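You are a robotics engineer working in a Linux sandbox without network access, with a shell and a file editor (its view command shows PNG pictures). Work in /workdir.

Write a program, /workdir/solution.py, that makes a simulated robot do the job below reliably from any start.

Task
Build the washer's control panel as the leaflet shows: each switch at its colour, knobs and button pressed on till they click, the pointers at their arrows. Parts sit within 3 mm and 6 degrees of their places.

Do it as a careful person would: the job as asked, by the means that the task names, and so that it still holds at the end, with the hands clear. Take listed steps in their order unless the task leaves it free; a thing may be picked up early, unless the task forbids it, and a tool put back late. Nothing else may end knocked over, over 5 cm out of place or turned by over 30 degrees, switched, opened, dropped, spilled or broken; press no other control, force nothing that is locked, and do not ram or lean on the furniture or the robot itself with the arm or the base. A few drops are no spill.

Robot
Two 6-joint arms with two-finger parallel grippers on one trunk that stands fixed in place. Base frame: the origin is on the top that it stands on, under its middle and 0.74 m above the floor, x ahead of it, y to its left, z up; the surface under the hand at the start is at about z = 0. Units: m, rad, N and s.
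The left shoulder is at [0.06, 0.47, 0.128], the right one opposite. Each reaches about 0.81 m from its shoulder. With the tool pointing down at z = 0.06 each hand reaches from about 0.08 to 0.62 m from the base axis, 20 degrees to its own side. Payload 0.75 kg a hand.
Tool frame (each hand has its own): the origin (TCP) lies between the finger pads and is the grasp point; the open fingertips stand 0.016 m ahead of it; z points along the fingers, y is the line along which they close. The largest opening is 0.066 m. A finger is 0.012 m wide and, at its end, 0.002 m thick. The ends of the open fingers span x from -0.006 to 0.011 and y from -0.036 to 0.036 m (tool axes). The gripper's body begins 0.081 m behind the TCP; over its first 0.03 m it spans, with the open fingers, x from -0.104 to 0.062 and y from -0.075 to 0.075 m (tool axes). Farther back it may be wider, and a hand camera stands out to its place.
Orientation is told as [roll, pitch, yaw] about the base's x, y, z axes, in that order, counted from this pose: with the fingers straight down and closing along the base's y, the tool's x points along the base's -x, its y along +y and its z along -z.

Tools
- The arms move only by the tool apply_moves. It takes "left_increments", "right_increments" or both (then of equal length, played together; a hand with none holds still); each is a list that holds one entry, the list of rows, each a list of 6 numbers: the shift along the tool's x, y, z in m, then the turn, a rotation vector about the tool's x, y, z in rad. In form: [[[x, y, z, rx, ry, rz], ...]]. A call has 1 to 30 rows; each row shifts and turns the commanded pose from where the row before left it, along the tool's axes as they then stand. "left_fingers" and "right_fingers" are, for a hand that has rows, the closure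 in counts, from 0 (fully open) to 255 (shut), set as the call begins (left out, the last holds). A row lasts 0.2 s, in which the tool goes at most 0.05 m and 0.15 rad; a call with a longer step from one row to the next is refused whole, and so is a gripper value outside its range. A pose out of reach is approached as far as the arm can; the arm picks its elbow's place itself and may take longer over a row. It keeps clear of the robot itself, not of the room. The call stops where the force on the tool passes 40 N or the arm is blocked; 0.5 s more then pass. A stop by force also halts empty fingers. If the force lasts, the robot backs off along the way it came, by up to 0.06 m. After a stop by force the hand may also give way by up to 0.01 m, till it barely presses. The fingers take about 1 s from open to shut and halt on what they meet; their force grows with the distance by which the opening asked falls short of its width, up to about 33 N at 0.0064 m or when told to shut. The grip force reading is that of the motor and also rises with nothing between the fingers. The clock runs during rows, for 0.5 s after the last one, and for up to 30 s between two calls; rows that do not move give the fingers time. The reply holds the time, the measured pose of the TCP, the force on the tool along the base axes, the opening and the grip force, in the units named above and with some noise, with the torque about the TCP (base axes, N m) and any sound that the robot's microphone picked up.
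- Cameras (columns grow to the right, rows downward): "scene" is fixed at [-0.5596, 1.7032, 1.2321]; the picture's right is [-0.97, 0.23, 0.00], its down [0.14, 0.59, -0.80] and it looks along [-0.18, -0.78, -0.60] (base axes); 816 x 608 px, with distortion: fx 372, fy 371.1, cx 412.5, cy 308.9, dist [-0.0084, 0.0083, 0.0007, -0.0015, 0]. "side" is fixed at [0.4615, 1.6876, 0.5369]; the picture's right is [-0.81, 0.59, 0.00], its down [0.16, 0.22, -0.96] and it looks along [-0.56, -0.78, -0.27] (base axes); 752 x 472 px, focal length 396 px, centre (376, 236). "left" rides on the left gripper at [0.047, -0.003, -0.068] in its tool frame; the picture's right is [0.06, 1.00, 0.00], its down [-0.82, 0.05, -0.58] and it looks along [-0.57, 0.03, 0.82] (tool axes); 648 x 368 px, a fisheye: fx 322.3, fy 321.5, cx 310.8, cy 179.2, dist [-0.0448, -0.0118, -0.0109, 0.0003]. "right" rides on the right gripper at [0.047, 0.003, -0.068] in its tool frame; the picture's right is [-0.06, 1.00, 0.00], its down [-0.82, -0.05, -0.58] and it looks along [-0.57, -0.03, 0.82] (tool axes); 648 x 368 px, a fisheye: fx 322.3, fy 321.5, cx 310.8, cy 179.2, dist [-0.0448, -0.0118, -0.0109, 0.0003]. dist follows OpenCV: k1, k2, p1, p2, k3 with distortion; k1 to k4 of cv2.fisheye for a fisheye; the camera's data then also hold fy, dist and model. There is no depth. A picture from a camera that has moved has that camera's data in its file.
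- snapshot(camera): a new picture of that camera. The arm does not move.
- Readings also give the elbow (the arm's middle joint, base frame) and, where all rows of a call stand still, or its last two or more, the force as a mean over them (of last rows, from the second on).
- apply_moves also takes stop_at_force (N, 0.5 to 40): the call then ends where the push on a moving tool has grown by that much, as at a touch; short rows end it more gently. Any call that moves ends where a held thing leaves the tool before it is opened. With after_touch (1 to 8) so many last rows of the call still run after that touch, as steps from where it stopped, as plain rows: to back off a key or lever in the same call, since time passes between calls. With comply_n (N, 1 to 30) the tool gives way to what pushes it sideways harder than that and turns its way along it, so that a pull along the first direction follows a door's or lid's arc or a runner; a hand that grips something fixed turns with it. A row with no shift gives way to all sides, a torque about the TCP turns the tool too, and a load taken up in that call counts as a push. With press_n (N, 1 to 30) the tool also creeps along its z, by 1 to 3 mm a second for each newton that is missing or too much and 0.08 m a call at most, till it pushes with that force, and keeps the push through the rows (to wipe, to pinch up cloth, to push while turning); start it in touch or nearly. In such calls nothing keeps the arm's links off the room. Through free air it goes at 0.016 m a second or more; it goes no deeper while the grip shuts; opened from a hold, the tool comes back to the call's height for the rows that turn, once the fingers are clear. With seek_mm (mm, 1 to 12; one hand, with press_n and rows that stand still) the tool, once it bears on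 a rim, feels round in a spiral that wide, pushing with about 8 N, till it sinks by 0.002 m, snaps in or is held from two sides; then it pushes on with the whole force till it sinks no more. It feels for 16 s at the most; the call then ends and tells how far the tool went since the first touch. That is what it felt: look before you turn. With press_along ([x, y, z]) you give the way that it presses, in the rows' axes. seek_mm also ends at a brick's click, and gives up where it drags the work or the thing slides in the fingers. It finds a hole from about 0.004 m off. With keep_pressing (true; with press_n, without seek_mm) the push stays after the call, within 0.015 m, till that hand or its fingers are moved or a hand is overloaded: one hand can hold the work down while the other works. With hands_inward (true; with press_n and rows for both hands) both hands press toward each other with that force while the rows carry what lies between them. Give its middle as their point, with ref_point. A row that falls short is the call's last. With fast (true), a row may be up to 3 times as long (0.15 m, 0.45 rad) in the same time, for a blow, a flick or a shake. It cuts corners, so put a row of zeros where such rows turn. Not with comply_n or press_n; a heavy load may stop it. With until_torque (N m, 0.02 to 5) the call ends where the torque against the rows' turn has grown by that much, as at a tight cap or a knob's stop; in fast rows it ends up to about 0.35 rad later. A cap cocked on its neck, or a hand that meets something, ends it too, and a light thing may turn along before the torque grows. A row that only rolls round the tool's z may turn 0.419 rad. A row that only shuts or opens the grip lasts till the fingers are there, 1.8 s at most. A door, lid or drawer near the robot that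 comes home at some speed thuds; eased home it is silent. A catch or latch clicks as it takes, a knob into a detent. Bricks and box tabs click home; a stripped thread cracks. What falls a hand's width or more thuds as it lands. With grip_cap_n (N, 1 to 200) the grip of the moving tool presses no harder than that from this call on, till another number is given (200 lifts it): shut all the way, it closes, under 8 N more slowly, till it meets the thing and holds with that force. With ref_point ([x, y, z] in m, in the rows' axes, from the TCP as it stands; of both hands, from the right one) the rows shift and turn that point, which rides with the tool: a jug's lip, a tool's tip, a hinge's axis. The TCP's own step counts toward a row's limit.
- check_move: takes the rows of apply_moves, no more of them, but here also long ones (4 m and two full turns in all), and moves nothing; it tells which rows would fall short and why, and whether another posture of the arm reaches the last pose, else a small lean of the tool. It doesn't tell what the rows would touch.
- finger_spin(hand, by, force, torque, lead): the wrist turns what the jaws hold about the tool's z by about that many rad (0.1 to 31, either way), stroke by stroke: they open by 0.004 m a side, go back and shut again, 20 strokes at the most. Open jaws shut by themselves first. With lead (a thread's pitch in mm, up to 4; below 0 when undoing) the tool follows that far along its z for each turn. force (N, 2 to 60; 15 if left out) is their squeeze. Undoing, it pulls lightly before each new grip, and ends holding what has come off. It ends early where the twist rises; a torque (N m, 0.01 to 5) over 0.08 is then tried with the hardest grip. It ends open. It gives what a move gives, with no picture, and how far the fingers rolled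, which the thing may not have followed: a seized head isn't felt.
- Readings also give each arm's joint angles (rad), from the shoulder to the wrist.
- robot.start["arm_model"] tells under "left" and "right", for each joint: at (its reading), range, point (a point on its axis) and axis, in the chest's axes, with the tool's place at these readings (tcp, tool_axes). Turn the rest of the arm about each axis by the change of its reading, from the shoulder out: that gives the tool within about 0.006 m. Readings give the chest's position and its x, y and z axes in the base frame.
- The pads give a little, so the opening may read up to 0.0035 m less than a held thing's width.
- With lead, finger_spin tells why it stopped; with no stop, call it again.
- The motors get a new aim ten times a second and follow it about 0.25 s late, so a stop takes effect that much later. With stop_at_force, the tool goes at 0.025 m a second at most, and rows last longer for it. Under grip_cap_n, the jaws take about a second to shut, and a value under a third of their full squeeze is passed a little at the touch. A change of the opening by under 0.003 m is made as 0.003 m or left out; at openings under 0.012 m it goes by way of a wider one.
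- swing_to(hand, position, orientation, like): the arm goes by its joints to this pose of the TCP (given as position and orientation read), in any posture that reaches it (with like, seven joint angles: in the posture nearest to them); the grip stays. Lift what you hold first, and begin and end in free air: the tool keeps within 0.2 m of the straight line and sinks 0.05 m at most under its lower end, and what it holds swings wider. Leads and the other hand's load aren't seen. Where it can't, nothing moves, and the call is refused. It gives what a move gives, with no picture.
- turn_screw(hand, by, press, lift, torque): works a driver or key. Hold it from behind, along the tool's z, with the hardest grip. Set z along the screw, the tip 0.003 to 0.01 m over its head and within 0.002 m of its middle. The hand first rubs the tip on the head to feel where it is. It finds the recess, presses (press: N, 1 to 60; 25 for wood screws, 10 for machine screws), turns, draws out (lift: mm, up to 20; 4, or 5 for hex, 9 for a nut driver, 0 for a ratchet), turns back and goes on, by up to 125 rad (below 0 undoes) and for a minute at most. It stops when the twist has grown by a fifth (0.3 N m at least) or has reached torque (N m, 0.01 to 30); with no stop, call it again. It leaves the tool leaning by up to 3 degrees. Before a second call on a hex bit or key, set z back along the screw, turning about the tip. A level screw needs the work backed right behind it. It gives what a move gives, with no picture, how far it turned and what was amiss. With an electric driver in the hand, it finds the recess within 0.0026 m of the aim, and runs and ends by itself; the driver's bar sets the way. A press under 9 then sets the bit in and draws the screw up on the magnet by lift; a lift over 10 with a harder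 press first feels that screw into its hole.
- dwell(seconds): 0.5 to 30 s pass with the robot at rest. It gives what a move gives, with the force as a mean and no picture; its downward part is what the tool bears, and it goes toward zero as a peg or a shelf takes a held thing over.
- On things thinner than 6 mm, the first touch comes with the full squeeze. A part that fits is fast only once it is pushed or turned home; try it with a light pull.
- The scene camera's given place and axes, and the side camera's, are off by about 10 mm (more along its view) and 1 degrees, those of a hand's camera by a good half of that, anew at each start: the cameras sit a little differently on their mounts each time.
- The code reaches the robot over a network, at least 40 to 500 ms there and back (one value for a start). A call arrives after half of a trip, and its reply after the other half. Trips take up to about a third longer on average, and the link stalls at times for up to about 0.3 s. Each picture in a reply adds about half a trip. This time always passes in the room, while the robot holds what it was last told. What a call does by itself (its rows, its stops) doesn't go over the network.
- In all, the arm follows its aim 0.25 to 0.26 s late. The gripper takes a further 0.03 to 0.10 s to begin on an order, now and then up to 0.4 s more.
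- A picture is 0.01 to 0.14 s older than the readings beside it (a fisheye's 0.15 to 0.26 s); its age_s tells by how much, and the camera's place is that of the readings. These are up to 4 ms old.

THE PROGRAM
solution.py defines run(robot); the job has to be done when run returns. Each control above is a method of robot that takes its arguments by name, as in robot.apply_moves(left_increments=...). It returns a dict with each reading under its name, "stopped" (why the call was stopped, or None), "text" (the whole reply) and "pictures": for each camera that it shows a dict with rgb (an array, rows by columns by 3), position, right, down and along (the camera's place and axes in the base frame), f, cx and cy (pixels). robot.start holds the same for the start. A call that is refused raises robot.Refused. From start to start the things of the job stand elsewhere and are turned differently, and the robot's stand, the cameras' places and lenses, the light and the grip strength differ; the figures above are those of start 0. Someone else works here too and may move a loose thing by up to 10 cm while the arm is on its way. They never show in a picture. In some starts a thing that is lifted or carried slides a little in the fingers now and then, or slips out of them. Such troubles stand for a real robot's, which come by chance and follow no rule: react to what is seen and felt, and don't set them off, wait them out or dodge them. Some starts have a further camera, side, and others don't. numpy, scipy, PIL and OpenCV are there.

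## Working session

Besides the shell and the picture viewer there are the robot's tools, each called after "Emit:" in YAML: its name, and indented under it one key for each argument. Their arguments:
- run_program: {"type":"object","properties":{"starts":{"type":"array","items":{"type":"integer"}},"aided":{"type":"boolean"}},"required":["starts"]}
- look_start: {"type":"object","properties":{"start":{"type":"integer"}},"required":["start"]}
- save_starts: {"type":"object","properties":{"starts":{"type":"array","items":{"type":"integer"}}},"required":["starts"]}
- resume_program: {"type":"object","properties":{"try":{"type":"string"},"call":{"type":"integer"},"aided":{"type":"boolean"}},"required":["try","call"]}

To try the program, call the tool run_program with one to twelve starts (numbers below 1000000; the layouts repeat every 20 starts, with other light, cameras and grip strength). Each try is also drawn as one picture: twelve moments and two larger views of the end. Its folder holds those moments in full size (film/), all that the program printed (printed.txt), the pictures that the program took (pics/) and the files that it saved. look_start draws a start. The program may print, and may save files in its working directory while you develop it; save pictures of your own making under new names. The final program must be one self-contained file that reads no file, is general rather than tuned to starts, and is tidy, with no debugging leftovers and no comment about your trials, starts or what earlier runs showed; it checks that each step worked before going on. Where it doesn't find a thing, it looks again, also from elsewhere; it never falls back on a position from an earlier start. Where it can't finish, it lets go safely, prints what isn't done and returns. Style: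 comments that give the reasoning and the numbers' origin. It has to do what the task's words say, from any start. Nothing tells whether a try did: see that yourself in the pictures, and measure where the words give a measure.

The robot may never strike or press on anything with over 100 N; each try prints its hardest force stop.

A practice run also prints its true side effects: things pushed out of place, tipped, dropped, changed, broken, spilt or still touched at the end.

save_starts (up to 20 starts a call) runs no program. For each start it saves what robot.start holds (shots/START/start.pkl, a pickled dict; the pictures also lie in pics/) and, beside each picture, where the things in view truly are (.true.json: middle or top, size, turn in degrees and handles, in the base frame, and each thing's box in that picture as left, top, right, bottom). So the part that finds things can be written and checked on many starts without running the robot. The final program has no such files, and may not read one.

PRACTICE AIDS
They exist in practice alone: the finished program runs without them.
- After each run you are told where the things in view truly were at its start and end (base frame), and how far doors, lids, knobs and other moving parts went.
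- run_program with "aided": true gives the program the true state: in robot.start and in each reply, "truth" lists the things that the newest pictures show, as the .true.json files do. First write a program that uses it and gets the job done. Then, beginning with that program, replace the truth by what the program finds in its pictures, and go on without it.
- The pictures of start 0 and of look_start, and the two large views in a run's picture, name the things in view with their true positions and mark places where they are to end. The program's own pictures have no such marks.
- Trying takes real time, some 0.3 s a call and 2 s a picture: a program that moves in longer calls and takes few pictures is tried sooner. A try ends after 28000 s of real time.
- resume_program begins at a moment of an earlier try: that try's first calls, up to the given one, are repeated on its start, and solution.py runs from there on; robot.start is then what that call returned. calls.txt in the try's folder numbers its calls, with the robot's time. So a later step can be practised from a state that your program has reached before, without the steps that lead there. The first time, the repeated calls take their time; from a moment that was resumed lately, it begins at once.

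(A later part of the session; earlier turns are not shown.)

```bash
cd /workdir && cat src/10_geometry.py src/20_shapes.py src/25_parts.py
```

```text
from copy import copy
from itertools import accumulate, permutations, product

import cv2
import numpy as np
from scipy.optimize import least_squares
from scipy.spatial import ConvexHull
from scipy.spatial.transform import Rotation

MM = 1e-3
DEG = np.pi / 180
X, Y, Z = np.eye(3)


# ---------------------------------------------------------------------------
# Frames: 4 x 4 matrices. a_b maps coordinates in frame b to frame a.
# ---------------------------------------------------------------------------

def rot(vector):
    return Rotation.from_rotvec(vector).as_matrix()


def rotvec(matrix):
    return Rotation.from_matrix(matrix[:3, :3]).as_rotvec()


def frame(position=(0, 0, 0), axes=np.eye(3)):
    result = np.eye(4)
    result[:3, :3] = axes
    result[:3, 3] = position
    return result


def upright(position, yaw=0.0):
    return frame(position, rot(Z * yaw))


def raised(pose, height):
    return frame(Z * height) @ pose


def inverse(pose):
    return frame(-pose[:3, :3].T @ pose[:3, 3], pose[:3, :3].T)


def carry(pose, points):
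    return np.asarray(points, float) @ pose[:3, :3].T + pose[:3, 3]


def nudged(pose, twist):
    """The pose shifted and turned along its own axes."""
    return pose @ frame(twist[:3], rot(twist[3:]))


def twist_between(pose, other):
    """The twist for which nudged(pose, twist) is other."""
    step = inverse(pose) @ other
    return np.r_[step[:3, 3], rotvec(step)]


def yaw_of(pose):
    return np.arctan2(pose[1, 0] - pose[0, 1], pose[0, 0] + pose[1, 1])


def tilt_of(pose):
    return np.arccos(np.clip(pose[2, 2], -1, 1))


def levelled(pose, height=0.0):
    return upright([*pose[:2, 3], height], yaw_of(pose))


def wrap(angle, period=2 * np.pi):
    return (angle + period / 2) % period - period / 2


def unit(vectors):
    vectors = np.asarray(vectors, float)
    return vectors / (np.linalg.norm(vectors, axis=-1, keepdims=True) + 1e-12)


def weights(shift_mm, turn_deg, axes=np.eye(3)):
    """Information matrix of a pose that is known to so many mm and degrees along some axes (in its own frame)."""
    sigma = np.r_[np.broadcast_to(shift_mm, 3) * MM, np.broadcast_to(turn_deg, 3) * DEG]
    both = np.kron(np.eye(2), axes)
    return both @ np.diag(sigma ** -2.0) @ both.T


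# ---------------------------------------------------------------------------
# Shapes: what a part's edges look like from a given side
# ---------------------------------------------------------------------------

# A cue is a mix of the white-balanced red, green and blue that is greater inside a
# part than around it. The colours' mixes are near zero on wood, so shadows hardly show.
CUES = {
    "any": (0, 0, 0),
    "red": (0.9, -1.1, 0),
    "green": (-1.2, 1.2, 0),
    "blue": (-0.4, -0.4, 0.9),
    "yellow": (0.35, 0.35, -0.95),
    "teal": (-1.0, 0.5, 0.5),
    "grey": (-1.3, -0.3, 2.0),
    "beige": (-4.0, 6.8, -2.8),
    "black": (-0.33, -0.34, -0.33),
    "white": (0.33, 0.34, 0.33),
}
CUE_INDEX = {name: index for index, name in enumerate(CUES)}
CUE_MIX = np.array(list(CUES.values()), np.float32)


class Shape:
    """Edge points with the two faces that meet there, and convex solids that hide things.

    Lengths are given in mm and kept in m. An edge counts where it is an outline (one of its
    faces is seen) and, if it is sharp, also where both are.
    """

    def __init__(self, spacing=1.5):
        self.spacing = spacing
        self.rows = []
        self.solids = []
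        self.corners = np.zeros((0, 3))

    def point(self, place, face, other, cue, sharp):
        self.rows.append([*place, *unit(face), *unit(other), CUE_INDEX[cue], sharp])

    def edge(self, start, end, face, other, cue, sharp=True, count=None):
        start, end = np.array(start, float), np.array(end, float)
        length = np.linalg.norm(end - start)
        # Corners are blurred round, so the points keep 0.8 mm away from them.
        spare = min(0.8 / length, 0.4)
        count = count or max(2, round(length / self.spacing))
        for share in np.linspace(spare, 1 - spare, count):
            self.point(start + share * (end - start), face, other, cue, sharp)

    def trace(self, corners, z, cue, count=None):
        """A line of edges on a level face, with the colour on its left."""
        for start, end in zip(corners, corners[1:]):
            out = 0.01 * unit([end[1] - start[1], start[0] - end[0], 0])
            self.edge([*start, z], [*end, z], Z + out, -Z + out, cue, count=count)

    def mark(self, corners, z, cue, count=None):
        """A flat patch of colour; its corners run anticlockwise."""
        self.trace(corners + corners[:1], z, cue, count)

    def spot(self, middle, radius, z, cue, count=16):
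        """A round mark or hole in a top face."""
        for angle in np.arange(count) * 2 * np.pi / count:
            out = rot(Z * angle) @ X
            self.point([*middle, z] + radius * out, Z + 0.01 * out, -Z + 0.01 * out, cue, True)

    def solid(self, corners):
        corners = np.array(corners) * MM
        self.corners = np.concatenate([self.corners, corners])
        self.solids.append(np.unique(ConvexHull(corners).equations.round(7), axis=0))

    def block(self, low, high):
        self.solid([[x, y, z] for x in (low[0], high[0]) for y in (low[1], high[1])
                    for z in (low[2], high[2])])

    def box(self, low, high, cue, foot=True, count=None):
        self.block(low, high)
        bounds = np.array([low, high], float)
        for along in range(3):
            first, second = (along + 1) % 3, (along + 2) % 3
            for i in (0, 1):
                for j in (0, 1):
                    ends = bounds.copy()
                    ends[:, first], ends[:, second] = bounds[i, first], bounds[j, second]
                    if foot or ends[:, 2].max() > low[2]:
                        self.edge(*ends, np.eye(3)[first] * (2 * i - 1),
                                  np.eye(3)[second] * (2 * j - 1), cue, count=count)

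    def rim(self, middle, radius, z, face, cue, count, sharp=True):
        for angle in np.arange(count) * 2 * np.pi / count:
            out = rot(Z * angle) @ X
            self.point([*middle, z] + radius * out, out, face, cue, sharp)

    def barrel(self, middle, radii, heights, cue, count):
        """The side of an upright cylinder or cone, as 36 flats of which only the outline counts."""
        slope = (radii[0] - radii[1]) / (heights[1] - heights[0])
        corners = []
        for angle in np.arange(36) * 10 * DEG:
            out = rot(Z * angle) @ X
            ends = [[*middle, z] + r * out for r, z in zip(radii, heights)]
            faces = [rot(Z * (angle + side * 5 * DEG)) @ [1, 0, slope] for side in (-1, 1)]
            if count:
                self.edge(*ends, *faces, cue, sharp=False, count=count)
            corners += ends
        self.solid(np.reshape(corners, (36, 2, 3))[::3].reshape(-1, 3))

    def bearing(self, load):
        """This shape with others standing on it (each with its offset in m), which hide some of it."""
        result = copy(self)
        result.solids = self.solids + [np.c_[planes[:, :3], planes[:, 3] - planes[:, :3] @ offset]
                                       for other, offset in load for planes in other.solids]
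        return result

    def done(self):
        rows = np.array(self.rows).reshape(-1, 11)
        self.points, self.face, self.other = rows[:, :3] * MM, rows[:, 3:6], rows[:, 6:9]
        self.cue, self.sharp = rows[:, 9].astype(int), rows[:, 10] > 0
        self.tangent = unit(np.cross(self.face, self.other))
        self.outward = unit(self.face + self.other)
        return self


def clearance(shape, pose, points):
    """How far the nearest of some points is from a shape's solids; below zero if it is inside."""
    points = carry(inverse(pose), points)
    return min((points @ planes[:, :3].T + planes[:, 3]).max(axis=1).min() for planes in shape.solids)


def hidden(eye, points, solids, grow):
    """Which points a convex solid, grown by so much, hides from the eye (all in one frame)."""
    result = np.zeros(len(points), bool)
    rays = points - eye
    for planes in solids:
        start = planes[:, :3] @ eye + planes[:, 3] - grow
        rate = rays @ planes[:, :3].T
        crossing = -start / np.where(np.abs(rate) < 1e-12, 1e-12, rate)
        enters = np.where(rate < 0, crossing, 0).max(axis=1)
        leaves = np.where(rate >= 0, crossing, 1).min(axis=1)
        result |= enters < np.minimum(leaves, 1)
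    return result


# ---------------------------------------------------------------------------
# The parts, in mm, as measured from close views. Each frame lies under the middle of the part,
# z up and y toward the panel's back: the side of the terminals, the lip and the arrows.
# ---------------------------------------------------------------------------

SLOTS = {"blue": -100, "red": -48, "black": 8, "yellow": 63, "green": 108}
PLATE_TOP, POCKET_TOP, WALL_TOP, PIN_X = 7, 15, 34, 132
SWITCH_TOP, SHAFT_TOP = 23.2, 43
FASCIA_TOP, LIP_Y, LIP_TOP = 3, 39, 20.4
# Radius, height and bevel of what goes on the shafts.
CAPS = {"small knob": (14.5, 20, 2), "large knob": (18.5, 20, 2), "button": (11, 16, 1.6)}


def switch_half_width(colour):
    return 9.8 if colour == "green" else 13.85


def chassis_shape():
    shape = Shape()
    for colour, x in SLOTS.items():
        half = switch_half_width(colour) + 0.4
        shape.mark([(x - half, -39.9), (x + half, -39.9), (x + half, -22), (x - half, -22)],
                   PLATE_TOP, colour, count=12)
        # The pocket's walls shine along their tops; the back wall has a gap for the terminals.
        half += 3.4
        shape.trace([(x - 8, 15.7), (x - half, 15.7), (x - half, -15.7), (x + half, -15.7),
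                     (x + half, 15.7), (x + 8, 15.7)], POCKET_TOP, "white")
        shape.block((x - half, -15.7, PLATE_TOP), (x + half, 15.7, POCKET_TOP))
    for side in (-1, 1):
        shape.edge((-136, side * 45.8, PLATE_TOP), (136, side * 45.8, PLATE_TOP), Z, side * Y, "grey", count=80)
        near, far = sorted([side * 127.3, side * 137.7])
        shape.box((near, -39.7, PLATE_TOP), (far, 39.7, WALL_TOP), "grey", foot=False, count=16)
        shape.barrel((side * PIN_X, 0), (3, 3), (WALL_TOP + 1, 40), "any", 4)
    return shape.done()


def switch_shape(colour):
    shape = Shape()
    half = switch_half_width(colour)
    shape.box((-half, -11.9, 0), (half, 11.9, SWITCH_TOP), colour, count=14)
    shape.barrel((0, 0), (4.45, 4.45), (SWITCH_TOP, 29.4), "any", 2)
    shape.rim((0, 0), 4.45, SWITCH_TOP, -Z, "any", 14, sharp=False)
    shape.barrel((0, 0), (2.95, 2.95), (30, SHAFT_TOP - 2), "any", 8)
    shape.rim((0, 0), 2.2, SHAFT_TOP - 0.3, Z, "any", 12, sharp=False)
    shape.trace([(6.2, 13), (6.2, 22.3), (-6.2, 22.3), (-6.2, 13)], 3.3, "yellow")
    return shape.done()


def fascia_shape():
    shape = Shape(spacing=3)
    for colour, x in SLOTS.items():
        shape.spot((x, 0), 5.6, FASCIA_TOP, "any", 12)
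        if colour != "green":
            shape.mark([(x, 20.55), (x + 3.05, 27.85), (x - 3.05, 27.85)], FASCIA_TOP, "teal", count=3)
    end, front, back, lip = 139.8, -42.2, 41.8, 36.2
    for side in (-1, 1):
        x = side * end
        shape.spot((side * PIN_X, 0), 3.75, FASCIA_TOP, "any", 8)
        shape.edge((x, front, FASCIA_TOP), (x, lip, FASCIA_TOP), Z, side * X, "grey", sharp=False)
        shape.edge((x, front, 0), (x, back, 0), -Z, side * X, "grey", sharp=False)
        shape.edge((x, lip, FASCIA_TOP), (x, lip, LIP_TOP), -Y, side * X, "grey", sharp=False)
        shape.edge((x, back, 0), (x, back, LIP_TOP), Y, side * X, "grey", sharp=False)
    for y, z, face, other in [(front, FASCIA_TOP, Z, -Y), (front, 0, -Z, -Y), (lip, LIP_TOP, Z, -Y),
                              (back, LIP_TOP, Z, Y), (back, 0, -Z, Y)]:
        shape.edge((-end, y, z), (end, y, z), face, other, "grey", sharp=z == LIP_TOP)
    shape.block((-end, front, 0), (end, back, FASCIA_TOP))
    shape.block((-end, lip, 0), (end, back, LIP_TOP))
    return shape.done()


def cap_shape(kind, cue):
    shape = Shape()
    radius, height, bevel = CAPS[kind]
    shape.barrel((0, 0), (radius, radius), (0, height - bevel), cue, 10)
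    shape.barrel((0, 0), (radius, radius - bevel), (height - bevel, height), cue, 0)
    for angle in np.arange(60) * 6 * DEG:
        out = rot(Z * angle) @ X
        shape.point(radius * out, out, -Z, cue, True)
        shape.point(radius * out + (height - bevel) * Z, out, out + Z, cue, True)
        # The button's top is rounded into its bevel.
        shape.point((radius - bevel) * out + height * Z, out + Z, Z, cue, kind != "button")
    if kind != "button":
        shape.mark([(-1.55, 1), (1.55, 1), (1.55, radius - 1), (-1.55, radius - 1)], height + 0.3, "teal")
    return shape.done()


def fingers_shape(width):
    """The fingers in the tool frame: the edges that the hand's camera sees of them, and their bulk."""
    shape = Shape()
    for side in (-1, 1):
        def place(x, y, z):
            return np.array([x - 0.7, side * (width / MM / 2 + y), z])

        for start, end, out, count in [((-1, -0.26, 16), (9, -0.26, 16), Z, 10),
                                       ((-0.93, 0, 16), (-18.3, 4.63, -34), -side * Y, 30),
                                       ((9.26, 2.25, 16), (16.4, 16.85, -19), X + side * Y + Z, 25)]:
            start, end = place(*start), place(*end)
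            along, toward = unit(end - start), np.array([47, 0, -68]) - start
            toward = unit(toward - along * (toward @ along))
            aside = np.cross(along, toward)
            aside *= 0.01 * np.sign(aside @ out)
            shape.edge(start, end, toward + aside, -toward + aside, "black", count=count)
        shape.solid([place(*corner) for corner in [
            (-1, -0.3, 16), (9.3, -0.3, 16), (9.3, 2.3, 16), (-1, 2.3, 16), (-30, 7.5, -68), (18, 5, -40),
            (20, 24, -36), (10, 45, -75), (-30, 45, -75)]])
        shape.solid([place(x, y, z) for y in (4, 26)
                     for x, z in [(10, -36), (21, -39), (25, -44), (25, -52), (20, -60), (10, -75)]])
    return shape.done()


def hand_shape(width):
    """All of the hand that could bump into something, in the tool frame."""
    shape = fingers_shape(width)
    shape.block((-104, -75, -111), (62, 75, -81))
    shape.block((-125, -75, -160), (75, 75, -111))
    # The camera's housing, taken as 40 mm across.
    shape.block((30, -24, -90), (66, 24, -56))
    return shape
```

```bash
cd /workdir && cat src/50_arm.py src/60_hand.py src/70_plan.py
```

```text
# ---------------------------------------------------------------------------
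# Arms
# ---------------------------------------------------------------------------

# The readings list seven joints, of which the third is a dummy.
JOINTS = [0, 1, 3, 4, 5, 6]
# Each joint is a spring with friction: the command has to be ahead of it by so much (rad) to
# move it backward or forward. Measured on slow moves in free air, 0.45 m out from the shoulder.
LEADS = np.array([[-1.7, -27.6, -11.2, -1.9, -4.8, -2.2], [1.7, 5.8, 2.6, 1.9, 1.6, 2.2]]) * 1e-3
# The shoulder's leads change with its load, by so much for each metre farther out.
LEAD_SLOPES = np.array([[0, -54, 0, 0, 0, 0], [0, -35, 0, 0, 0, 0]]) * 1e-3
WRIST = np.array([0, 0, -0.2])
OPENING = 0.066


class Trouble(Exception):
    """A step didn't work; the text says what went wrong."""


class Chain:
    """An arm's kinematics, from robot.start["arm_model"]."""

    def __init__(self, model, chest):
        self.at = np.array(model["at"])[JOINTS]
        self.limits = np.array(model["range"])[JOINTS]
        self.points = carry(chest, model["point"])[JOINTS]
        self.axes = unit(np.array(model["axis"])[JOINTS] @ chest[:3, :3].T)
        self.tool = chest @ frame(model["tcp"], rot(rotvec(np.transpose(model["tool_axes"]))))
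        self.shoulder = self.points[1]

    def links(self, joints):
        """How each link has moved from where the model has it."""
        turns = rot(self.axes * (joints - self.at)[:, None])
        return list(accumulate((frame(point - turn @ point, turn) for point, turn in zip(self.points, turns)),
                               np.matmul))

    def forward(self, joints):
        return self.links(joints)[-1] @ self.tool

    def refine(self, pose, joints):
        """The joint angles near the given ones that put the tool at a pose, or None."""
        for _ in range(30):
            links = np.array(self.links(joints))
            tool = links[-1] @ self.tool
            error = np.r_[pose[:3, 3] - tool[:3, 3], rotvec(pose[:3, :3] @ tool[:3, :3].T)]
            if np.abs(error).max() < 1e-6:
                return joints
            axes = np.einsum("nij,nj->ni", links[:, :3, :3], self.axes)
            points = np.einsum("nij,nj->ni", links[:, :3, :3], self.points) + links[:, :3, 3]
            jacobian = np.hstack([np.cross(axes, tool[:3, 3] - points), axes]).T
            step = np.linalg.solve(jacobian.T @ jacobian + 1e-6 * np.eye(6), jacobian.T @ error)
            joints = joints + step / max(1, np.abs(step).max() / 0.5)
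        return None

    def solve(self, pose):
        """The joint angles for a pose with the elbow up and the wrist bent down, or None."""
        now, wanted = carry(self.tool, WRIST) - self.shoulder, carry(pose, WRIST) - self.shoulder
        swing = wrap(np.arctan2(wanted[1], wanted[0]) - np.arctan2(now[1], now[0]))
        joints = self.at + [swing * self.axes[0, 2], 0, 0, 0, 0, 0]
        joints[5] += yaw_of(pose @ inverse(self.forward(joints))) * np.sign(self.axes[5, 2])
        joints = self.refine(pose, joints)
        return None if joints is None else wrap(joints)


class Arm:
    """One arm: where its hand truly is, and moves that allow for its soft joints with friction.

    The true joint angles differ from the read ones by constant offsets. All poses that go in
    and out are true ones; joints and aim (the command) are angles as the robot reads them.
    """

    def __init__(self, robot, side):
        self.robot, self.side = robot, side
        start = robot.start
        chest = frame(start["chest position"], rot(rotvec(np.transpose(start["chest axes"]))))
        self.chain = Chain(start["arm_model"][side], chest)
        self.offsets = np.zeros(6)
        self.learned = np.zeros((2, 6))
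        self.closure = 0
        self.heard = ""
        self.take(start)
        # The robot starts out aiming straight down, about 5 mm above where the hand has sunk to.
        self.aim = self.chain.refine(frame(self.tool[:3, 3] + 5 * MM * Z, DOWN), self.joints)

    def take(self, reply):
        def reading(name):
            return np.array(reply[f"{self.side}_{name}"])

        read = frame(reading("position"), Rotation.from_euler("xyz", reading("orientation")).as_matrix() @ DOWN)
        # The pose is given more finely than the joint angles.
        coarse = reading("joint angles")[JOINTS]
        fine = self.chain.refine(read, coarse)
        self.joints = coarse if fine is None or np.abs(fine - coarse).max() > 0.01 else fine
        self.width = float(reading("gripper_width"))
        self.force = reading("mean force" if f"{self.side}_mean force" in reply else "wrist_force")
        self.heard += str(reply.get("heard") or "")

    @property
    def tool(self):
        return self.pose_at(self.joints)

    def pose_at(self, joints):
        return self.chain.forward(joints + self.offsets)

    def joints_for(self, pose):
        joints = self.chain.solve(pose)
        if joints is None:
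            raise Trouble(f"a place is out of the {self.side} arm's reach")
        return wrap(joints - self.offsets)

    def stretch(self, poses):
        """How far the wrist is from the shoulder."""
        return np.linalg.norm(poses[..., :3, :3] @ WRIST + poses[..., :3, 3] - self.chain.shoulder, axis=-1)

    def leads(self, joints):
        out = np.hypot(*(carry(self.chain.forward(joints), WRIST) - self.chain.shoulder)[:2])
        return LEADS + LEAD_SLOPES * (out - 0.45) + self.learned

    def send(self, aims, rest=2):
        """Moves the command through these joint angles. Tells whether the robot ran it to its end."""
        poses = [self.chain.forward(self.aim)]
        for aim in aims:
            step = twist_between(poses[-1], self.chain.forward(aim))
            # A row may go 0.05 m and turn 0.15 rad.
            count = int(max(np.linalg.norm(step[:3]) / 0.045, np.linalg.norm(step[3:]) / 0.14)) + 1
            poses += [self.chain.forward(between) for between in np.linspace(self.aim, aim, count + 1)[1:]]
            self.aim = aim
        rows = [twist_between(*pair).tolist() for pair in zip(poses, poses[1:])] + [[0.0] * 6] * rest
        for first in range(0, len(rows), 30):
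            reply = self.robot.apply_moves(**{f"{self.side}_increments": [rows[first:first + 30]],
                                              f"{self.side}_fingers": self.closure})
            self.take(reply)
            if reply["stopped"]:
                note("STOPPED", self.side, reply["stopped"])  # dev
                # After a stop the robot aims at where the hand is.
                self.aim = self.joints
                return False
        return True

    def line(self, goal, step):
        """Joint angles along a straight line to a goal, so far apart at most."""
        first, last = self.chain.forward(self.joints), self.chain.forward(goal)
        count = int(max(np.linalg.norm(last[:3, 3] - first[:3, 3]) / step,
                        np.abs(goal - self.joints)[3:].max() / 0.125)) + 1
        for share in np.arange(1, count) / count:
            # The hand turns as the joints would turn it, which keeps the wrist within its range.
            between = self.joints + share * (goal - self.joints)
            pose = frame(first[:3, 3] + share * (last[:3, 3] - first[:3, 3]), self.chain.forward(between)[:3, :3])
            joints = self.chain.refine(pose, between)
            yield between if joints is None else joints
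        yield goal

    def move(self, pose, step=0.035, free=True):
        """Goes straight to a pose, by so much a row. In free air, the miss teaches it the leads."""
        goal = self.joints_for(pose)
        aims, before = [], self.joints
        lead, way = np.clip(self.aim - self.joints, *self.leads(self.joints)), np.zeros(6)
        for joints in self.line(goal, step):
            # A joint that hardly has to move keeps its lead, and so stays put.
            moves = np.abs(joints - before) > 1.5e-4
            way = np.where(moves, np.sign(joints - before), way)
            back, forth = self.leads(joints)
            lead = np.where(way > 0, forth, np.where(way < 0, back, lead))
            if not aims:
                # All joints are wound up first, so that they set off together.
                aims.append(before + lead)
            aims.append(joints + lead)
            before = joints
        done = self.send(aims)
        if done and free:
            # Most of a miss comes from the load, and so holds for the other way in part, too.
            shares = np.where(np.array([way < 0, way > 0]), 0.6, 0.3) * (way != 0)
            self.learned += shares * np.clip(goal - self.joints, -6e-3, 6e-3)
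            self.learned = np.clip(self.learned, -0.015, 0.015)
        note_move(self, pose, step, free)  # dev
        return done

    def ease(self, pose, point, free=True):
        """A small, slow move that puts a point which rides with the tool exactly where the pose has it.

        The big joints go by jerks of a millimetre. So they only see to the height, and the wrist
        makes up for the rest by leaning the hand about that point, by up to a degree.
        """
        wrist = carry(pose, WRIST)
        aside = (carry(self.tool, WRIST) - wrist) * [1, 1, 0]
        aside *= min(1, 3.5 * MM / (np.linalg.norm(aside) + 1e-9))
        lean = rot(np.cross(Z, aside) / (wrist - point)[2])
        return self.move(frame(point - lean @ point, lean) @ pose, 4 * MM, free)

    def bear(self, depth):
        """Lowers the command by so much, whether the hand follows or not."""
        return self.send([self.chain.refine(raised(self.chain.forward(self.aim), -depth), self.aim)])

    def relax(self):
        """Takes the strain out of the joints where they stand."""
        return self.send([self.joints + self.leads(self.joints).mean(axis=0)])

    def open_to(self, width):
        """Sets the opening; the fingers take about a second for their whole way."""
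        before, self.closure = self.closure, int(np.clip(round(255 * (1 - width / OPENING)), 0, 255))
        self.send([], rest=3 + abs(self.closure - before) // 50)


# ---------------------------------------------------------------------------
# A hand with its camera
# ---------------------------------------------------------------------------

# At this height of the TCP, a held part passes 20 mm above the tallest thing on the bench.
ALOFT = 0.105
# Upper arm and forearm add up to 0.606 m. Toward that stretch the joints' friction shows as more
# and more force (24 N at 0.54 m, 33 N at 0.575 m), till the robot stops for it.
EASY_STRETCH, WORK_STRETCH, MOST_STRETCH = 0.5, 0.555, 0.585


def viewpoint(target, heading, elevation, distance):
    """The tool pose from which the camera looks at a point: toward a heading and so steeply down."""
    # With the tool upright the camera looks 55 degrees down, toward the tool's -x.
    axes = rot(Z * heading) @ rot(Y * (elevation - 55 * DEG)) @ DOWN
    return frame(target - axes @ (distance * np.array([-0.57, 0, 0.82]) + [0.047, 0, -0.068]), axes)


def aloft(pose):
    return raised(pose, max(0, ALOFT - pose[2, 3]))


class Hand(Arm):
    def __init__(self, robot, side):
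        super().__init__(robot, side)
        self.sign = 1 if side == "left" else -1
        picture = robot.start["pictures"][side]
        axes = rot(rotvec(np.transpose([picture["right"], picture["down"], picture["along"]])))
        self.cam_tool = self.mount = inverse(frame(picture["position"], axes)) @ self.tool
        self.balance = 1.0
        self.parked = False

    def reaches(self, pose, stretch=MOST_STRETCH):
        """Whether the arm gets there with some travel left in each joint and the wrist well bent."""
        joints = self.chain.solve(pose) if self.stretch(pose) < stretch else None
        if joints is None:
            return False
        joints = wrap(joints - self.offsets)
        low, high = self.chain.limits.T
        # Behind the right shoulder a towel rail stands out from the wall, as high as the elbow.
        elbow = carry(self.chain.links(joints)[1], self.chain.points[2])
        if elbow[0] < 0.1 and elbow[1] < -0.476:
            return False
        return bool(np.all((joints > low + 0.12) & (joints < high - 0.12)) and joints[4] > 0.3 and abs(joints[3]) < 1.4)

    def travel(self, pose, roomy=False):
        """Goes to a pose over the top of everything. Tells whether it got there."""
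        self.parked = False
        route = [aloft(self.tool), aloft(pose), pose]
        roll = self.joints_for(route[1])[5]
        # The hand's body sweeps 0.13 m, so near the mast or the leaflet it doesn't turn far.
        cramped = any(np.hypot(*each[:2, 3]) < 0.22 or each[0, 3] > 0.42 for each in route)
        if abs(roll - self.joints[5]) > 0.8 and (roomy or cramped):
            middle = self.joints_for(frame([0.3, 0.2 * self.sign, max(route[0][2, 3], route[1][2, 3])], DOWN))
            route[1:1] = [self.pose_at(np.r_[middle[:5], each]) for each in (self.joints[5], roll)]
        elif not self.reaches(frame((route[0] + route[1])[:3, 3] / 2, route[0][:3, :3]), np.inf):
            # The straight way comes too near the shoulder, so it goes round.
            route.insert(1, aloft(self.pose_at((self.joints_for(route[0]) + self.joints_for(route[1])) / 2)))
        last = self.tool
        for each in route:
            if np.abs(each - last).max() > 1e-9 and not self.move(each, 0.015 if last[2, 3] < ALOFT - 1e-6 else 0.035):
                return False
            last = each
        return True

    def go(self, pose, roomy=False):
        if not self.travel(pose, roomy):
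            raise Trouble(f"the {self.side} hand was stopped on its way")

    def park(self):
        """Goes to its own side, out of the other hand's way."""
        if not self.parked:
            self.parked = self.travel(frame([0.33, 0.36 * self.sign, 0.2], DOWN))

    def snapshot(self):
        return self.robot.snapshot(camera=self.side)["pictures"][self.side]

    def look(self):
        return View(self.snapshot(), self)

    def tune_camera(self):
        """Finds the colour cast from the bench's wood, and how the camera sits from the fingers' outline.

        Tells whether the outline was clear enough for that.
        """
        picture = self.snapshot()
        self.balance = 1.0
        view = View(picture, self)
        pixels = np.mgrid[5:view.rgb.shape[1]:6, 5:view.rgb.shape[0]:6].reshape(2, -1).T.astype(float)
        colours = view.sample(pixels[view.clear(0.3 * view.lens.rays(pixels))])
        colours = colours[colours.sum(1) > 0.6 * np.median(colours.sum(1))]
        warmth = (colours[:, 0] - colours[:, 2]) / (colours.sum(1) + 30)
        # Under white light the wood's red, green and blue stand as 1.12 to 1 to 0.81.
        self.balance = 140 * np.array([1.12, 1, 0.81]) / np.median(colours[warmth > np.percentile(warmth, 40)], axis=0)
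        image, fingers = Image(picture, self.balance), fingers_shape(self.width)
        best = best_of(Fit(image, fingers, nudged(self.mount, np.r_[x, y, 0, 0, 0, 0] * MM), self.mount,
                           weights(4.5, 0.5), (24, 16, 8, 4, 2, 2)) for x in (-5, 0, 5) for y in (-5, 0, 5))
        note("fingers", self.side, best.match, tw(twist_between(self.mount, best.pose)), self.balance * 100)  # dev
        if best.match > GOOD_MATCH:
            self.cam_tool = self.mount = best.pose
        return best.match > GOOD_MATCH


class Calibration:
    """Finds both arms' joint offsets from sightings of the chassis, which has to lie still and flat.

    A rest is one of the places where the chassis has lain.
    """

    def __init__(self, hands):
        self.hands = hands
        self.rests, self.sightings = [], []

    def count(self, hand):
        return sum(sighting[0] is hand for sighting in self.sightings)

    def add(self, fit, seat):
        """Takes in a sighting of the plate with that seat on the chassis, and gives the chassis's pose."""
        hand = fit.view.hand
        # Till a hand has three sightings, it places things up to 40 mm off.
        limit = 0.012 if self.count(hand) >= 3 else 0.06
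        if not self.rests or np.abs(carry(fit.place, ENDS) - carry(self.rests[-1], ENDS))[:, :2].max() > limit:
            self.moved(fit.place)
        # The readings' noise adds 0.25 mm and 0.08 degrees to what the picture leaves open.
        spread = np.linalg.inv(fit.information + weights(30, 10)) + np.linalg.inv(weights(0.25, 0.08))
        whiten = np.linalg.cholesky(np.linalg.inv(spread)).T
        self.sightings.append((hand, fit.view.joints, fit.pose, seat, whiten, len(self.rests) - 1))
        self.solve()
        return self.rests[-1]

    def moved(self, pose):
        self.rests.append(levelled(pose))

    def solve(self):
        guesses = list(self.rests)
        # The likely sizes of a hand's joint offsets and of its mount's error; then those of a rest's change.
        sizes = np.r_[np.array([1, 0.7, 0.7, 3, 3, 3]) * DEG, np.full(3, 0.5 * MM), np.full(3, 0.35 * DEG)]
        scale = np.r_[sizes, sizes, np.tile([0.05, 0.05, 0.3 * MM, 20 * DEG], len(guesses))]

        def misfit(unknowns):
            values = unknowns * scale
            for hand, own in zip(self.hands, values[:24].reshape(2, 12)):
                hand.offsets, hand.cam_tool = own[:6], nudged(hand.mount, own[6:])
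            self.rests = [upright(guess[:3, 3] * [1, 1, 0] + change[:3], yaw_of(guess) + change[3])
                          for guess, change in zip(guesses, values[24:].reshape(-1, 4))]
            errors = []
            for hand, joints, pose, seat, whiten, rest in self.sightings:
                cam_base = hand.cam_tool @ inverse(hand.pose_at(joints))
                error = whiten @ twist_between(pose, cam_base @ self.rests[rest] @ seat)
                # A wrong sighting must not pull hard.
                errors.append(error / (1 + error @ error / 30) ** 0.25)
            return np.concatenate([*errors, unknowns])

        start = np.zeros(len(scale))
        start[:24] = np.ravel([np.r_[hand.offsets, twist_between(hand.mount, hand.cam_tool)] for hand in self.hands]) / scale[:24]
        result = least_squares(misfit, start, max_nfev=6)
        misfit(result.x)
        note("calibrated", len(self.sightings), len(self.rests), "cost", result.cost, *[hand.offsets / DEG for hand in self.hands])  # dev


ENDS = np.array([[-0.14, 0, 0], [0.14, 0, 0]])


# ---------------------------------------------------------------------------
# Sliding the chassis into an arm's reach
#
# The chassis weighs more than the hands may carry, so a hand takes it by an end wall and slides
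# it. Places of the chassis are rows of x, y and yaw.
# ---------------------------------------------------------------------------

# The wall is held beside the switch, with the pads this high (mm).
HITCH = np.array([132.5, 27, 26])
# Friction acts at the corners, about this far from the middle.
FRICTION_RADIUS = 0.13
STRIDE = 0.015
# The hand's body needs so much room from the mast's axis.
MAST_ROOM = 0.135
# From the pads to the wrist.
HAND_LENGTH = 0.21


def spin(vectors, yaws):
    cos, sin = np.cos(yaws), np.sin(yaws)
    x, y = vectors[..., 0], vectors[..., 1]
    return np.stack([cos * x - sin * y, sin * x + cos * y], axis=-1)


def shortfall(hand, places, point, lean, tilt):
    """By how much (m) the hand misses working at a point of the chassis, or has to spare if below zero.

    It leans toward its shoulder by the tilt: along a direction of the chassis, or along any if that is None.
    """
    spot = places[:, :2] + spin(point, places[:, 2])
    away = spot - hand.chain.shoulder[:2]
    along = unit(away) if lean is None else spin(lean, places[:, 2])
    away = away - along * np.sign((along * away).sum(1, keepdims=True)) * HAND_LENGTH * np.sin(tilt)
    stretch = np.hypot(np.linalg.norm(away, axis=1), point[2] + HAND_LENGTH * np.cos(tilt) - hand.chain.shoulder[2])
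    return np.maximum(stretch - WORK_STRETCH, MAST_ROOM - np.linalg.norm(spot, axis=1))


def shortfalls(hand, places, parts, tilt):
    """The same for each of some parts at their seats. Only a round part can be held from any side."""
    return np.array([shortfall(hand, places, carry(part.seat @ part.grasps[0], PAD),
                               None if isinstance(part, Cap) else X, tilt) for part in parts])


def slid(places, hitch, shift):
    """The places after the hitch has been pulled by a small shift; the chassis follows like a trailer."""
    arm = spin(hitch, places[:, 2])
    turn = (arm[:, 0] * shift[..., 1] - arm[:, 1] * shift[..., 0]) / (FRICTION_RADIUS ** 2 + (arm ** 2).sum(1))
    yaws = places[:, 2] + turn
    return np.c_[places[:, :2] + arm + shift - spin(hitch, yaws), yaws]


def room(places, obstacles):
    """How far the chassis is from the nearest obstacle (rows of x and y), or from the bench's front and the leaflet."""
    local = np.abs(spin(obstacles - places[:, None, :2], -places[:, 2:])) - [0.14, 0.046]
    depth = np.abs(np.cos(places[:, 2])) * 0.14 + np.abs(np.sin(places[:, 2])) * 0.046
    return np.minimum(local.max(axis=2).min(axis=1), np.minimum(places[:, 0] - depth - 0.03, 0.49 - places[:, 0] - depth))


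def slides_from(places, hands, obstacles):
    """All free slides from some places. Yields them in batches: hand, hitch, origins, shifts and end places."""
    headings = spin(X * STRIDE, np.arange(24) * 15 * DEG)
    # A slide keeps 12 mm from everything, or at least gets no nearer than it began.
    needed = np.minimum(room(places, obstacles) - 1 * MM, 12 * MM)
    for hand, end, side in product(hands, (-1, 1), (-1, 1)):
        hitch = HITCH * [end, side, 1] * MM

        def held(rows):
            # Leaning in over the chassis, the fingers would hit a shaft; upright they may stand on either side.
            outward = side * (spin(Y, rows[:, 2]) * (hand.chain.shoulder[:2] - rows[:, :2])).sum(1) > 0
            return shortfall(hand, rows, hitch, Y, 0) * ~outward + shortfall(hand, rows, hitch, Y, TILTS.max()) * outward < 0

        origins = np.repeat(np.flatnonzero(held(places)), len(headings))
        shifts, ends = np.resize(headings, (len(origins), 2)), places[origins]
        for count in range(1, 15):
            ends = slid(ends, hitch, shifts)
            free = held(ends) & (room(ends, obstacles) > needed[origins])
            origins, shifts, ends = origins[free], shifts[free], ends[free]
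            if not len(ends):
                break
            yield hand, hitch, origins, shifts * count, ends


def plan_slides(place, worker, parts, hands, obstacles):
    """The fewest slides (hand, hitch, shift) after which the worker reaches the seats of all these parts.

    It is a beam search. If it finds no way, it gives the one that came nearest, and by how much that misses.
    """
    places, plans, lengths = place[None], [[]], np.zeros(1)
    nearest = (np.inf, [])
    for _ in range(4):
        batches = list(slides_from(places, hands, obstacles))
        if not batches:
            break
        owners = np.concatenate([np.full(len(batch[2]), index) for index, batch in enumerate(batches)])
        origins, shifts, ends = (np.concatenate([batch[column] for batch in batches]) for column in (2, 3, 4))
        gone = lengths[origins] + np.linalg.norm(shifts, axis=1)
        # The aim is 10 mm to spare; beyond that, the less the hand has to lean the better.
        miss = np.maximum(shortfalls(worker, ends, parts, TILTS.max()) + 0.01, 0).sum(axis=0)
        strain = np.maximum(shortfalls(worker, ends, parts, 9 * DEG) + 0.02, 0).max(axis=0)
        order = np.argsort(miss + 0.3 * strain + 0.02 * gone + 0.01 * (miss > 0))
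        # One from each coarse cell keeps the beam varied.
        firsts = np.unique((ends[order] / [0.025, 0.025, 12 * DEG]).round(), axis=0, return_index=True)[1]
        kept = order[np.sort(firsts)[:60]]
        plans = [plans[origins[index]] + [(*batches[owners[index]][:2], shifts[index])] for index in kept]
        places, lengths = ends[kept], gone[kept]
        if miss[kept[0]] < nearest[0] - 0.005 or miss[kept[0]] == 0:
            nearest = (miss[kept[0]], plans[0])
        if nearest[0] == 0:
            break
    return nearest
```

```bash
cd /workdir && cat src/40_edges.py src/45_views.py; cat build.py; cat exp/log.py; ls; ls runs | tail -30
```

```text
# ---------------------------------------------------------------------------
# Fitting a shape to the edges in a picture
# ---------------------------------------------------------------------------

class Lens:
    """OpenCV's fisheye model."""

    def __init__(self, picture):
        self.focal = np.array([picture["f"], picture["fy"]])
        self.centre = np.array([picture["cx"], picture["cy"]])
        self.k = np.array(picture["dist"])

    def stretch(self, angle):
        square = angle * angle
        return 1 + square * (self.k[0] + square * (self.k[1] + square * (self.k[2] + square * self.k[3])))

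    def pixels(self, points):
        aside = np.hypot(points[..., 0], points[..., 1]) + 1e-12
        # The model folds back beyond 1.3 rad, which lies outside the picture.
        angle = np.minimum(np.arctan2(aside, points[..., 2]), 1.3)
        return points[..., :2] * (angle * self.stretch(angle) / aside)[..., None] * self.focal + self.centre

    def rays(self, pixels):
        flat = (np.asarray(pixels, float) - self.centre) / self.focal
        radius = np.linalg.norm(flat, axis=-1) + 1e-12
        angle = radius
        for _ in range(12):
            angle = np.minimum(radius / self.stretch(angle), 1.3)
        return np.concatenate([flat * (np.sin(angle) / radius)[..., None], np.cos(angle)[..., None]], -1)


class Image:
    """A hand camera's picture, with the things that are known to stand in its way."""

    def __init__(self, picture, balance=1.0):
        self.lens = Lens(picture)
        self.rgb = (picture["rgb"] * balance).astype(np.float32)
        self.smooth = cv2.GaussianBlur(self.rgb, (0, 0), 0.7)
        self.screens = []

    def inside(self, pixels, margin=3):
        height, width = self.rgb.shape[:2]
        # The lens's image circle has a radius of about 322 px.
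        return ((np.linalg.norm(pixels - self.lens.centre, axis=-1) < 305 - margin)
                & (pixels[..., 0] > margin) & (pixels[..., 0] < width - 1 - margin)
                & (pixels[..., 1] > margin) & (pixels[..., 1] < height - 1 - margin))

    def clear(self, points, screens=()):
        """Which points (camera frame) lie in the picture and behind no screen (pose, shape, margin)."""
        seen = self.inside(self.lens.pixels(points))
        for pose, shape, margin in [*self.screens, *screens]:
            back = inverse(pose)
            seen[seen] = ~hidden(back[:3, 3], carry(back, points[seen]), shape.solids, margin)
        return seen

    def sample(self, pixels):
        grid = pixels.reshape(-1, 1, 2).astype(np.float32)
        # remap takes at most 32767 rows at a time.
        parts = [cv2.remap(self.smooth, grid[i:i + 30000], None, cv2.INTER_LINEAR,
                           borderMode=cv2.BORDER_REPLICATE) for i in range(0, len(grid), 30000)]
        return np.concatenate(parts or [np.zeros(0)]).reshape(*pixels.shape[:-1], 3)


class Outline:
    """The edge points of a shape that the camera sees at a pose, and the picture across them."""

    def __init__(self, image, shape, pose, screens=()):
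        self.image = image
        eye = inverse(pose)[:3, 3]
        toward = unit(eye - shape.points)
        facing = np.stack([(toward * shape.face).sum(1), (toward * shape.other).sum(1)])
        both = facing.min(0) > 0
        # A face that is seen almost edge-on puts two edges too close to tell apart.
        index = np.flatnonzero((facing.max(0) > 0) & (~both | shape.sharp & (facing.min(0) > 0.12)))
        index = index[image.clear(carry(pose, shape.points[index]), screens)]
        index = index[~hidden(eye, shape.points[index], shape.solids, -0.3 * MM)]
        self.index = index
        self.points = shape.points[index]
        self.cue = np.where(both[index], 0, shape.cue[index])
        self.pixels = self.project(pose, self.points)
        along = self.project(pose, self.points + 0.1 * MM * shape.tangent[index]) - self.pixels
        # Far or foreshortened points crowd together and tell less each.
        self.share = np.minimum(np.linalg.norm(along, axis=1) * 10 * shape.spacing / 3, 1)
        self.along = unit(along)
        normal = self.along[:, ::-1] * [1, -1]
        out = self.project(pose, self.points + 0.1 * MM * shape.outward[index]) - self.pixels
        self.normal = normal * np.where((normal * out).sum(1) < 0, -1, 1)[:, None]

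    def project(self, pose, points):
        return self.image.lens.pixels(carry(pose, points))

    def contrast(self, offsets):
        """The step across each edge at these offsets (px), as a share of the local brightness."""
        middle = self.pixels[:, None] + offsets[None, :, None] * self.normal[:, None]
        sides = [sum(self.image.sample(middle + side * self.normal[:, None] + slide * self.along[:, None])
                     for slide in (-1.2, 0, 1.2)) / 3 for side in (-1, 1)]
        step = sides[0] - sides[1]
        cued = np.einsum("nkc,nc->nk", step, CUE_MIX[self.cue])
        step = np.where(self.cue[:, None] == 0, np.linalg.norm(step, axis=2) / 1.7, cued)
        light = (sides[0] + sides[1]).mean(axis=(1, 2)) / 2
        return step / (light[:, None] + 25)

    def search(self, reach):
        """Each point's offset to its likeliest edge within reach (px), and how far to trust it."""
        offsets = np.arange(-reach - 0.5, reach + 0.6, 0.5)
        step = self.contrast(offsets)
        inner = step[:, 1:-1]
        peak = (inner >= step[:, :-2]) & (inner > step[:, 2:]) & (inner > 0.025)
        worth = np.where(peak, np.sqrt(np.abs(inner)) / (1 + (offsets[1:-1] / reach) ** 2), 0)
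        best = worth.argmax(axis=1) + 1
        rows = np.arange(len(best))
        before, top, after = step[rows, best - 1], step[rows, best], step[rows, best + 1]
        between = np.clip((before - after) / (2 * (before - 2 * top + after) - 1e-9), -1, 1)
        trust = np.where(peak.any(axis=1), np.minimum(top / 0.1, 1), 0)
        return offsets[best] + 0.5 * between, trust * self.share

    def jacobian(self, pose):
        """How far each point moves along its normal as the pose is nudged."""
        moved = [self.project(nudged(pose, 1e-5 * axis), self.points) for axis in np.eye(6)]
        return np.stack([((pixels - self.pixels) * self.normal).sum(1) for pixels in moved], 1) / 1e-5


class Fit:
    """A shape's pose in the camera frame, drawn to the picture's edges and held by a prior.

    match is the share of the expected edges that was found, size how much edge that is, and
    information what the picture alone tells about the pose.
    """

    def __init__(self, image, shape, pose, prior, prior_weights, reaches=(8, 5, 3, 2, 2), screens=()):
        self.pose, self.match, self.size = pose, 0.0, 0.0
        self.information = np.zeros((6, 6))
        for reach in reaches:
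            outline = Outline(image, shape, self.pose, screens)
            if len(outline.points) < 8:
                self.match = self.size = 0.0
                return
            offset, trust = outline.search(reach)
            jacobian = outline.jacobian(self.pose)
            away = twist_between(self.pose, prior)
            twist = np.zeros(6)
            # Neighbouring points share their errors, so each counts as 1 px off or more.
            noise = max(1.0, reach / 2.5)
            for scale in np.array([0.8, 0.5, 0.35, 0.3, 0.3]) * reach:
                left = offset - jacobian @ twist
                weight = trust / (1 + (left / scale) ** 2) ** 2 / noise ** 2
                self.information = jacobian.T * weight @ jacobian
                twist = np.linalg.solve(self.information + prior_weights,
                                        jacobian.T @ (weight * offset) + prior_weights @ away)
            self.pose = nudged(self.pose, twist)
            self.size = (trust * np.exp(-(offset - jacobian @ twist) ** 2 / 2)).sum()
            self.match = self.size / outline.share.sum()

    @property
    def worth(self):
        """The match, marked down where little of the shape is in view."""
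        return self.match * self.size / (self.size + 10)


# ---------------------------------------------------------------------------
# Pictures of the bench
# ---------------------------------------------------------------------------

CELL = 2.5 * MM


class View(Image):
    """A picture together with the camera's true pose."""

    def __init__(self, picture, hand):
        super().__init__(picture, hand.balance)
        self.hand, self.joints = hand, hand.joints
        self.screens = [(hand.cam_tool, fingers_shape(hand.width), 1 * MM)]
        self.place()

    def place(self):
        """Works out where the camera was, by the hand's present calibration."""
        self.base_cam = self.hand.pose_at(self.joints) @ inverse(self.hand.cam_tool)
        self.cam_base = inverse(self.base_cam)

    def colours(self, points):
        return self.sample(self.lens.pixels(carry(self.cam_base, points)))

    def shows(self, points):
        """Which points lie in plain view: near, not at a grazing angle and not behind the fingers."""
        rays = points - self.base_cam[:3, 3]
        distance = np.linalg.norm(rays, axis=-1)
        seen = (distance < 0.5) & (-rays[..., 2] > 0.35 * distance)
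        seen[seen] = self.clear(carry(self.cam_base, points[seen]))
        return seen

    def fit(self, shape, pose, firmness, reach_mm, others=(), start=None):
        """Fits a shape near a pose in the base frame, which holds it so firmly. The result's place is in that frame."""
        reach = reach_mm * MM * self.lens.focal[0] / np.linalg.norm(pose[:3, 3] - self.base_cam[:3, 3])
        reaches = [each for each in (18, 12, 8, 5) if each < 1.25 * reach] + [3, 2, 2]
        screens = [(self.cam_base @ part.pose, part.shape, 1 * MM) for part in others]
        fit = Fit(self, shape, self.cam_base @ (pose if start is None else start), self.cam_base @ pose,
                  firmness, reaches, screens)
        fit.view, fit.place = self, self.base_cam @ fit.pose
        return fit


class TopView:
    """What some views show of a level plane, as seen from straight above, within an area.

    The area is given by its low and high corner, and holds the middles of the things sought; the
    border takes in the rest of them.
    """

    def __init__(self, views, height, area, border):
        self.area = area
        low, high = area[0] - border, area[1] + border
        self.points = np.stack(np.meshgrid(*map(np.arange, low, high, [CELL] * 2), [height], indexing="ij"), -1)[:, :, 0]
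        total, count = np.zeros(self.points.shape, np.float32), np.zeros(self.points.shape[:2], np.float32)
        for view in views:
            seen = view.shows(self.points)
            total[seen] += view.colours(self.points[seen])
            count += seen
        self.seen = np.minimum(count, 1)
        self.rgb = total / np.maximum(count, 1)[..., None]

    def patches(self, cue, half_mm, yaws=(0,), count=4, most=0.6, band_mm=1000):
        """The likeliest poses of a rectangle that has more of a cue inside than around it.

        Contrast counts up to most, so that a small vivid thing can't outdo a large pale one, and
        only within a band along the outline.
        """
        if not self.seen.any():
            return []
        signal = self.rgb @ CUE_MIX[CUE_INDEX[cue]] / (self.rgb.mean(axis=2) + 25)
        signal = np.clip(signal - np.median(signal[self.seen > 0]), -most, most) * self.seen
        span = int((np.hypot(*half_mm) + 15) * MM / CELL)
        around = np.mgrid[-span:span + 1, -span:span + 1].transpose(1, 2, 0) * CELL / MM

        def mean(mask):
            mask = np.float32(mask / mask.sum())
            sums = [cv2.filter2D(each, -1, mask, borderType=cv2.BORDER_CONSTANT) for each in (signal, self.seen)]
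            return sums[0] / (sums[1] + 0.2)

        scores = []
        for yaw in yaws:
            outside = (np.abs(around @ rot(Z * yaw)[:2, :2]) - half_mm).max(axis=2)
            scores.append(mean((outside < 0) & (outside > -band_mm)) - mean((outside > 2) & (outside < 14)))
        best = np.max(scores, axis=0) * within(self.area, self.points)
        apart = int(min(half_mm) * MM / CELL) * 2 + 1
        peaks = np.argwhere((best == cv2.dilate(best, np.ones((apart, apart)))) & (best > 0.08 * most))
        peaks = sorted(map(tuple, peaks), key=lambda cell: -best[cell])[:count]
        return [upright(self.points[cell] * [1, 1, 0], yaws[np.argmax([score[cell] for score in scores])])
                for cell in peaks]


def within(area, points):
    return np.all((points[..., :2] >= area[0]) & (points[..., :2] <= area[1]), axis=-1)


def area_around(pose, radius):
    return pose[:2, 3] + np.array([[-radius], [radius]])


"""build.py [final]: joins the sources into solution.py"""
import glob,sys
s=''.join(open(f).read().rstrip('\n')+'\n\n\n' for f in sorted(glob.glob('/workdir/src/*.py'))).rstrip('\n')+'\n'
if 'final' in sys.argv: s=''.join(l for l in s.splitlines(True) if not l.rstrip().endswith('# dev'))
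else: s+=open('/workdir/exp/log.py').read()
open('/workdir/solution.py','w').write(s)


import pickle, time, traceback
np.set_printoptions(precision=1, suppress=True, linewidth=200)
REC = None
NOTES = None
def note(*a):
    global NOTES
    if NOTES is None: NOTES = open('notes.txt', 'w')
    print('[%d %.0f]' % (len(REC.log) - 1, REC.t) if REC else '', *['%.2f' % x if isinstance(x, float) else x for x in a], file=NOTES, flush=True)
def tw(t): return np.r_[t[:3] / MM, t[3:] / DEG]
def tpose(t):
    if 'fascia' in t['name']: return frame(t['centre'], rot(Z * t['yaw'] * DEG) @ rot(-X * t['tilt'] * DEG)) @ frame([0, 0, -0.0105])
    return upright([t['centre'][0], t['centre'][1], t['foot_top_z'][0]], t['yaw'] * DEG) @ frame([0, -0.0052 if 'switch' in t['name'] else 0, 0])
def note_part(what, part, fit, *more):
    pose = part.pose if fit is None else fit.place
    if pose is None: return note(what, part.name, 'NOT FOUND')
    T = [t for t in REC.known() if part.name in t['name'] and 'tray' not in t['name']]
    t = min(T, key=lambda t: np.linalg.norm(tpose(t)[:3, 3] - pose[:3, 3]), default=None)
    note(what, part.name, *(['w%.2f n%d' % (fit.worth, fit.size)] if fit else []), (pose[:3, 3] * 1e3).round().astype(int), round(yaw_of(pose) / DEG),
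         *(['err', tw(twist_between(tpose(t), pose)), 'tilt%d' % t['tilt']] if t else []), *more)
def note_move(arm, pose, step, free):
    REC.log[-1]['goal'] = (arm.side, pose, arm.tool, step, free, arm.learned.copy())


class Recorder:
    """Wraps the robot and keeps every reply."""
    def __init__(s, robot):
        global REC; REC = s
        s._robot = robot; s.start = robot.start; s.Refused = robot.Refused; s.log = []; s.tag = ''; s.t = 0; s.truth = []; s.old = {}; s.t0 = time.time()
        s.rec('start', {}, robot.start)
    def known(s): return [t for ts in s.old.values() for t in ts]
    def rec(s, name, kw, r):
        d = {k: v for k, v in r.items() if k != 'pictures'}; s.t = r.get('time_s', s.t)
        if r.get('truth'):
            s.truth = r['truth']
            for n in {t['name'] for t in s.truth}:
                new = [t for t in s.truth if t['name'] == n]
                s.old[n] = new + ([t for t in s.old.get(n, []) if all(np.linalg.norm(np.subtract(t['centre'], u['centre'])) > 0.02 for u in new)] if n == 'small knob' and len(new) < 3 else [])
        d['pictures'] = {c: {**{k: v for k, v in p.items() if k != 'rgb'}, 'png': cv2.imencode('.jpg', np.ascontiguousarray(p['rgb']), [cv2.IMWRITE_JPEG_QUALITY, 98, cv2.IMWRITE_JPEG_SAMPLING_FACTOR, cv2.IMWRITE_JPEG_SAMPLING_FACTOR_444])[1].tobytes()} for c, p in r.get('pictures', {}).items()}
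        s.log.append(dict(name=name, kw=kw, r=d, tag=s.tag))
        if r.get('heard'): note('HEARD', r['heard'])
    def __getattr__(s, name):
        def call(**kw):
            r = getattr(s._robot, name)(**kw); s.rec('snap' if name == 'snapshot' else name, kw, r); return r
        return call
    def save(s):
        pickle.dump(s.log, open('log.pkl', 'wb')); note('real', time.time() - s.t0, 'cpu', time.process_time())


_view_init = View.__init__
def _init(self, picture, hand):
    _view_init(self, picture, hand)
    REC.log[-1]['view'] = dict(side=hand.side, base_cam=self.base_cam, cam_tool=hand.cam_tool, width=hand.width, balance=hand.balance, joints=hand.joints)
View.__init__ = _init
_run = run
def run(robot):
    try: _run(robot)
    except Exception:
        print(traceback.format_exc()[-900:]); note('CRASH', traceback.format_exc()); REC.save()
a1.py
a2.py
a3.py
a4.py
a5.py
a6.py
a7.py
a8.py
a9.py
b1.py
b2.py
b3.py
b4.py
b5.py
build.py
c1.pkl
c2.py
cal.py
dev.py
ed.py
exp
fa1.py
fake.py
geo.py
h1.py
h2.py
h3.py
lay.py
ld.py
lib.py
mont.py
old
pics
plot.py
runs
rv.py
shots
sim.py
solution.py
src
st.py
start0
t1.py
t2.py
t3.py
v
003_start0
003_start4
003_start9
004_start1
004_start16
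004_start3
004_start6
005_start16
005_start36
005_start56
006_start16
006_start36
007_start101
007_start104
007_start107
007_start108
007_start113
007_start115
008_start122
008_start125
008_start127
008_start128
008_start130
008_start131
008_start132
008_start133
008_start134
008_start137
008_start138
008_start139
```

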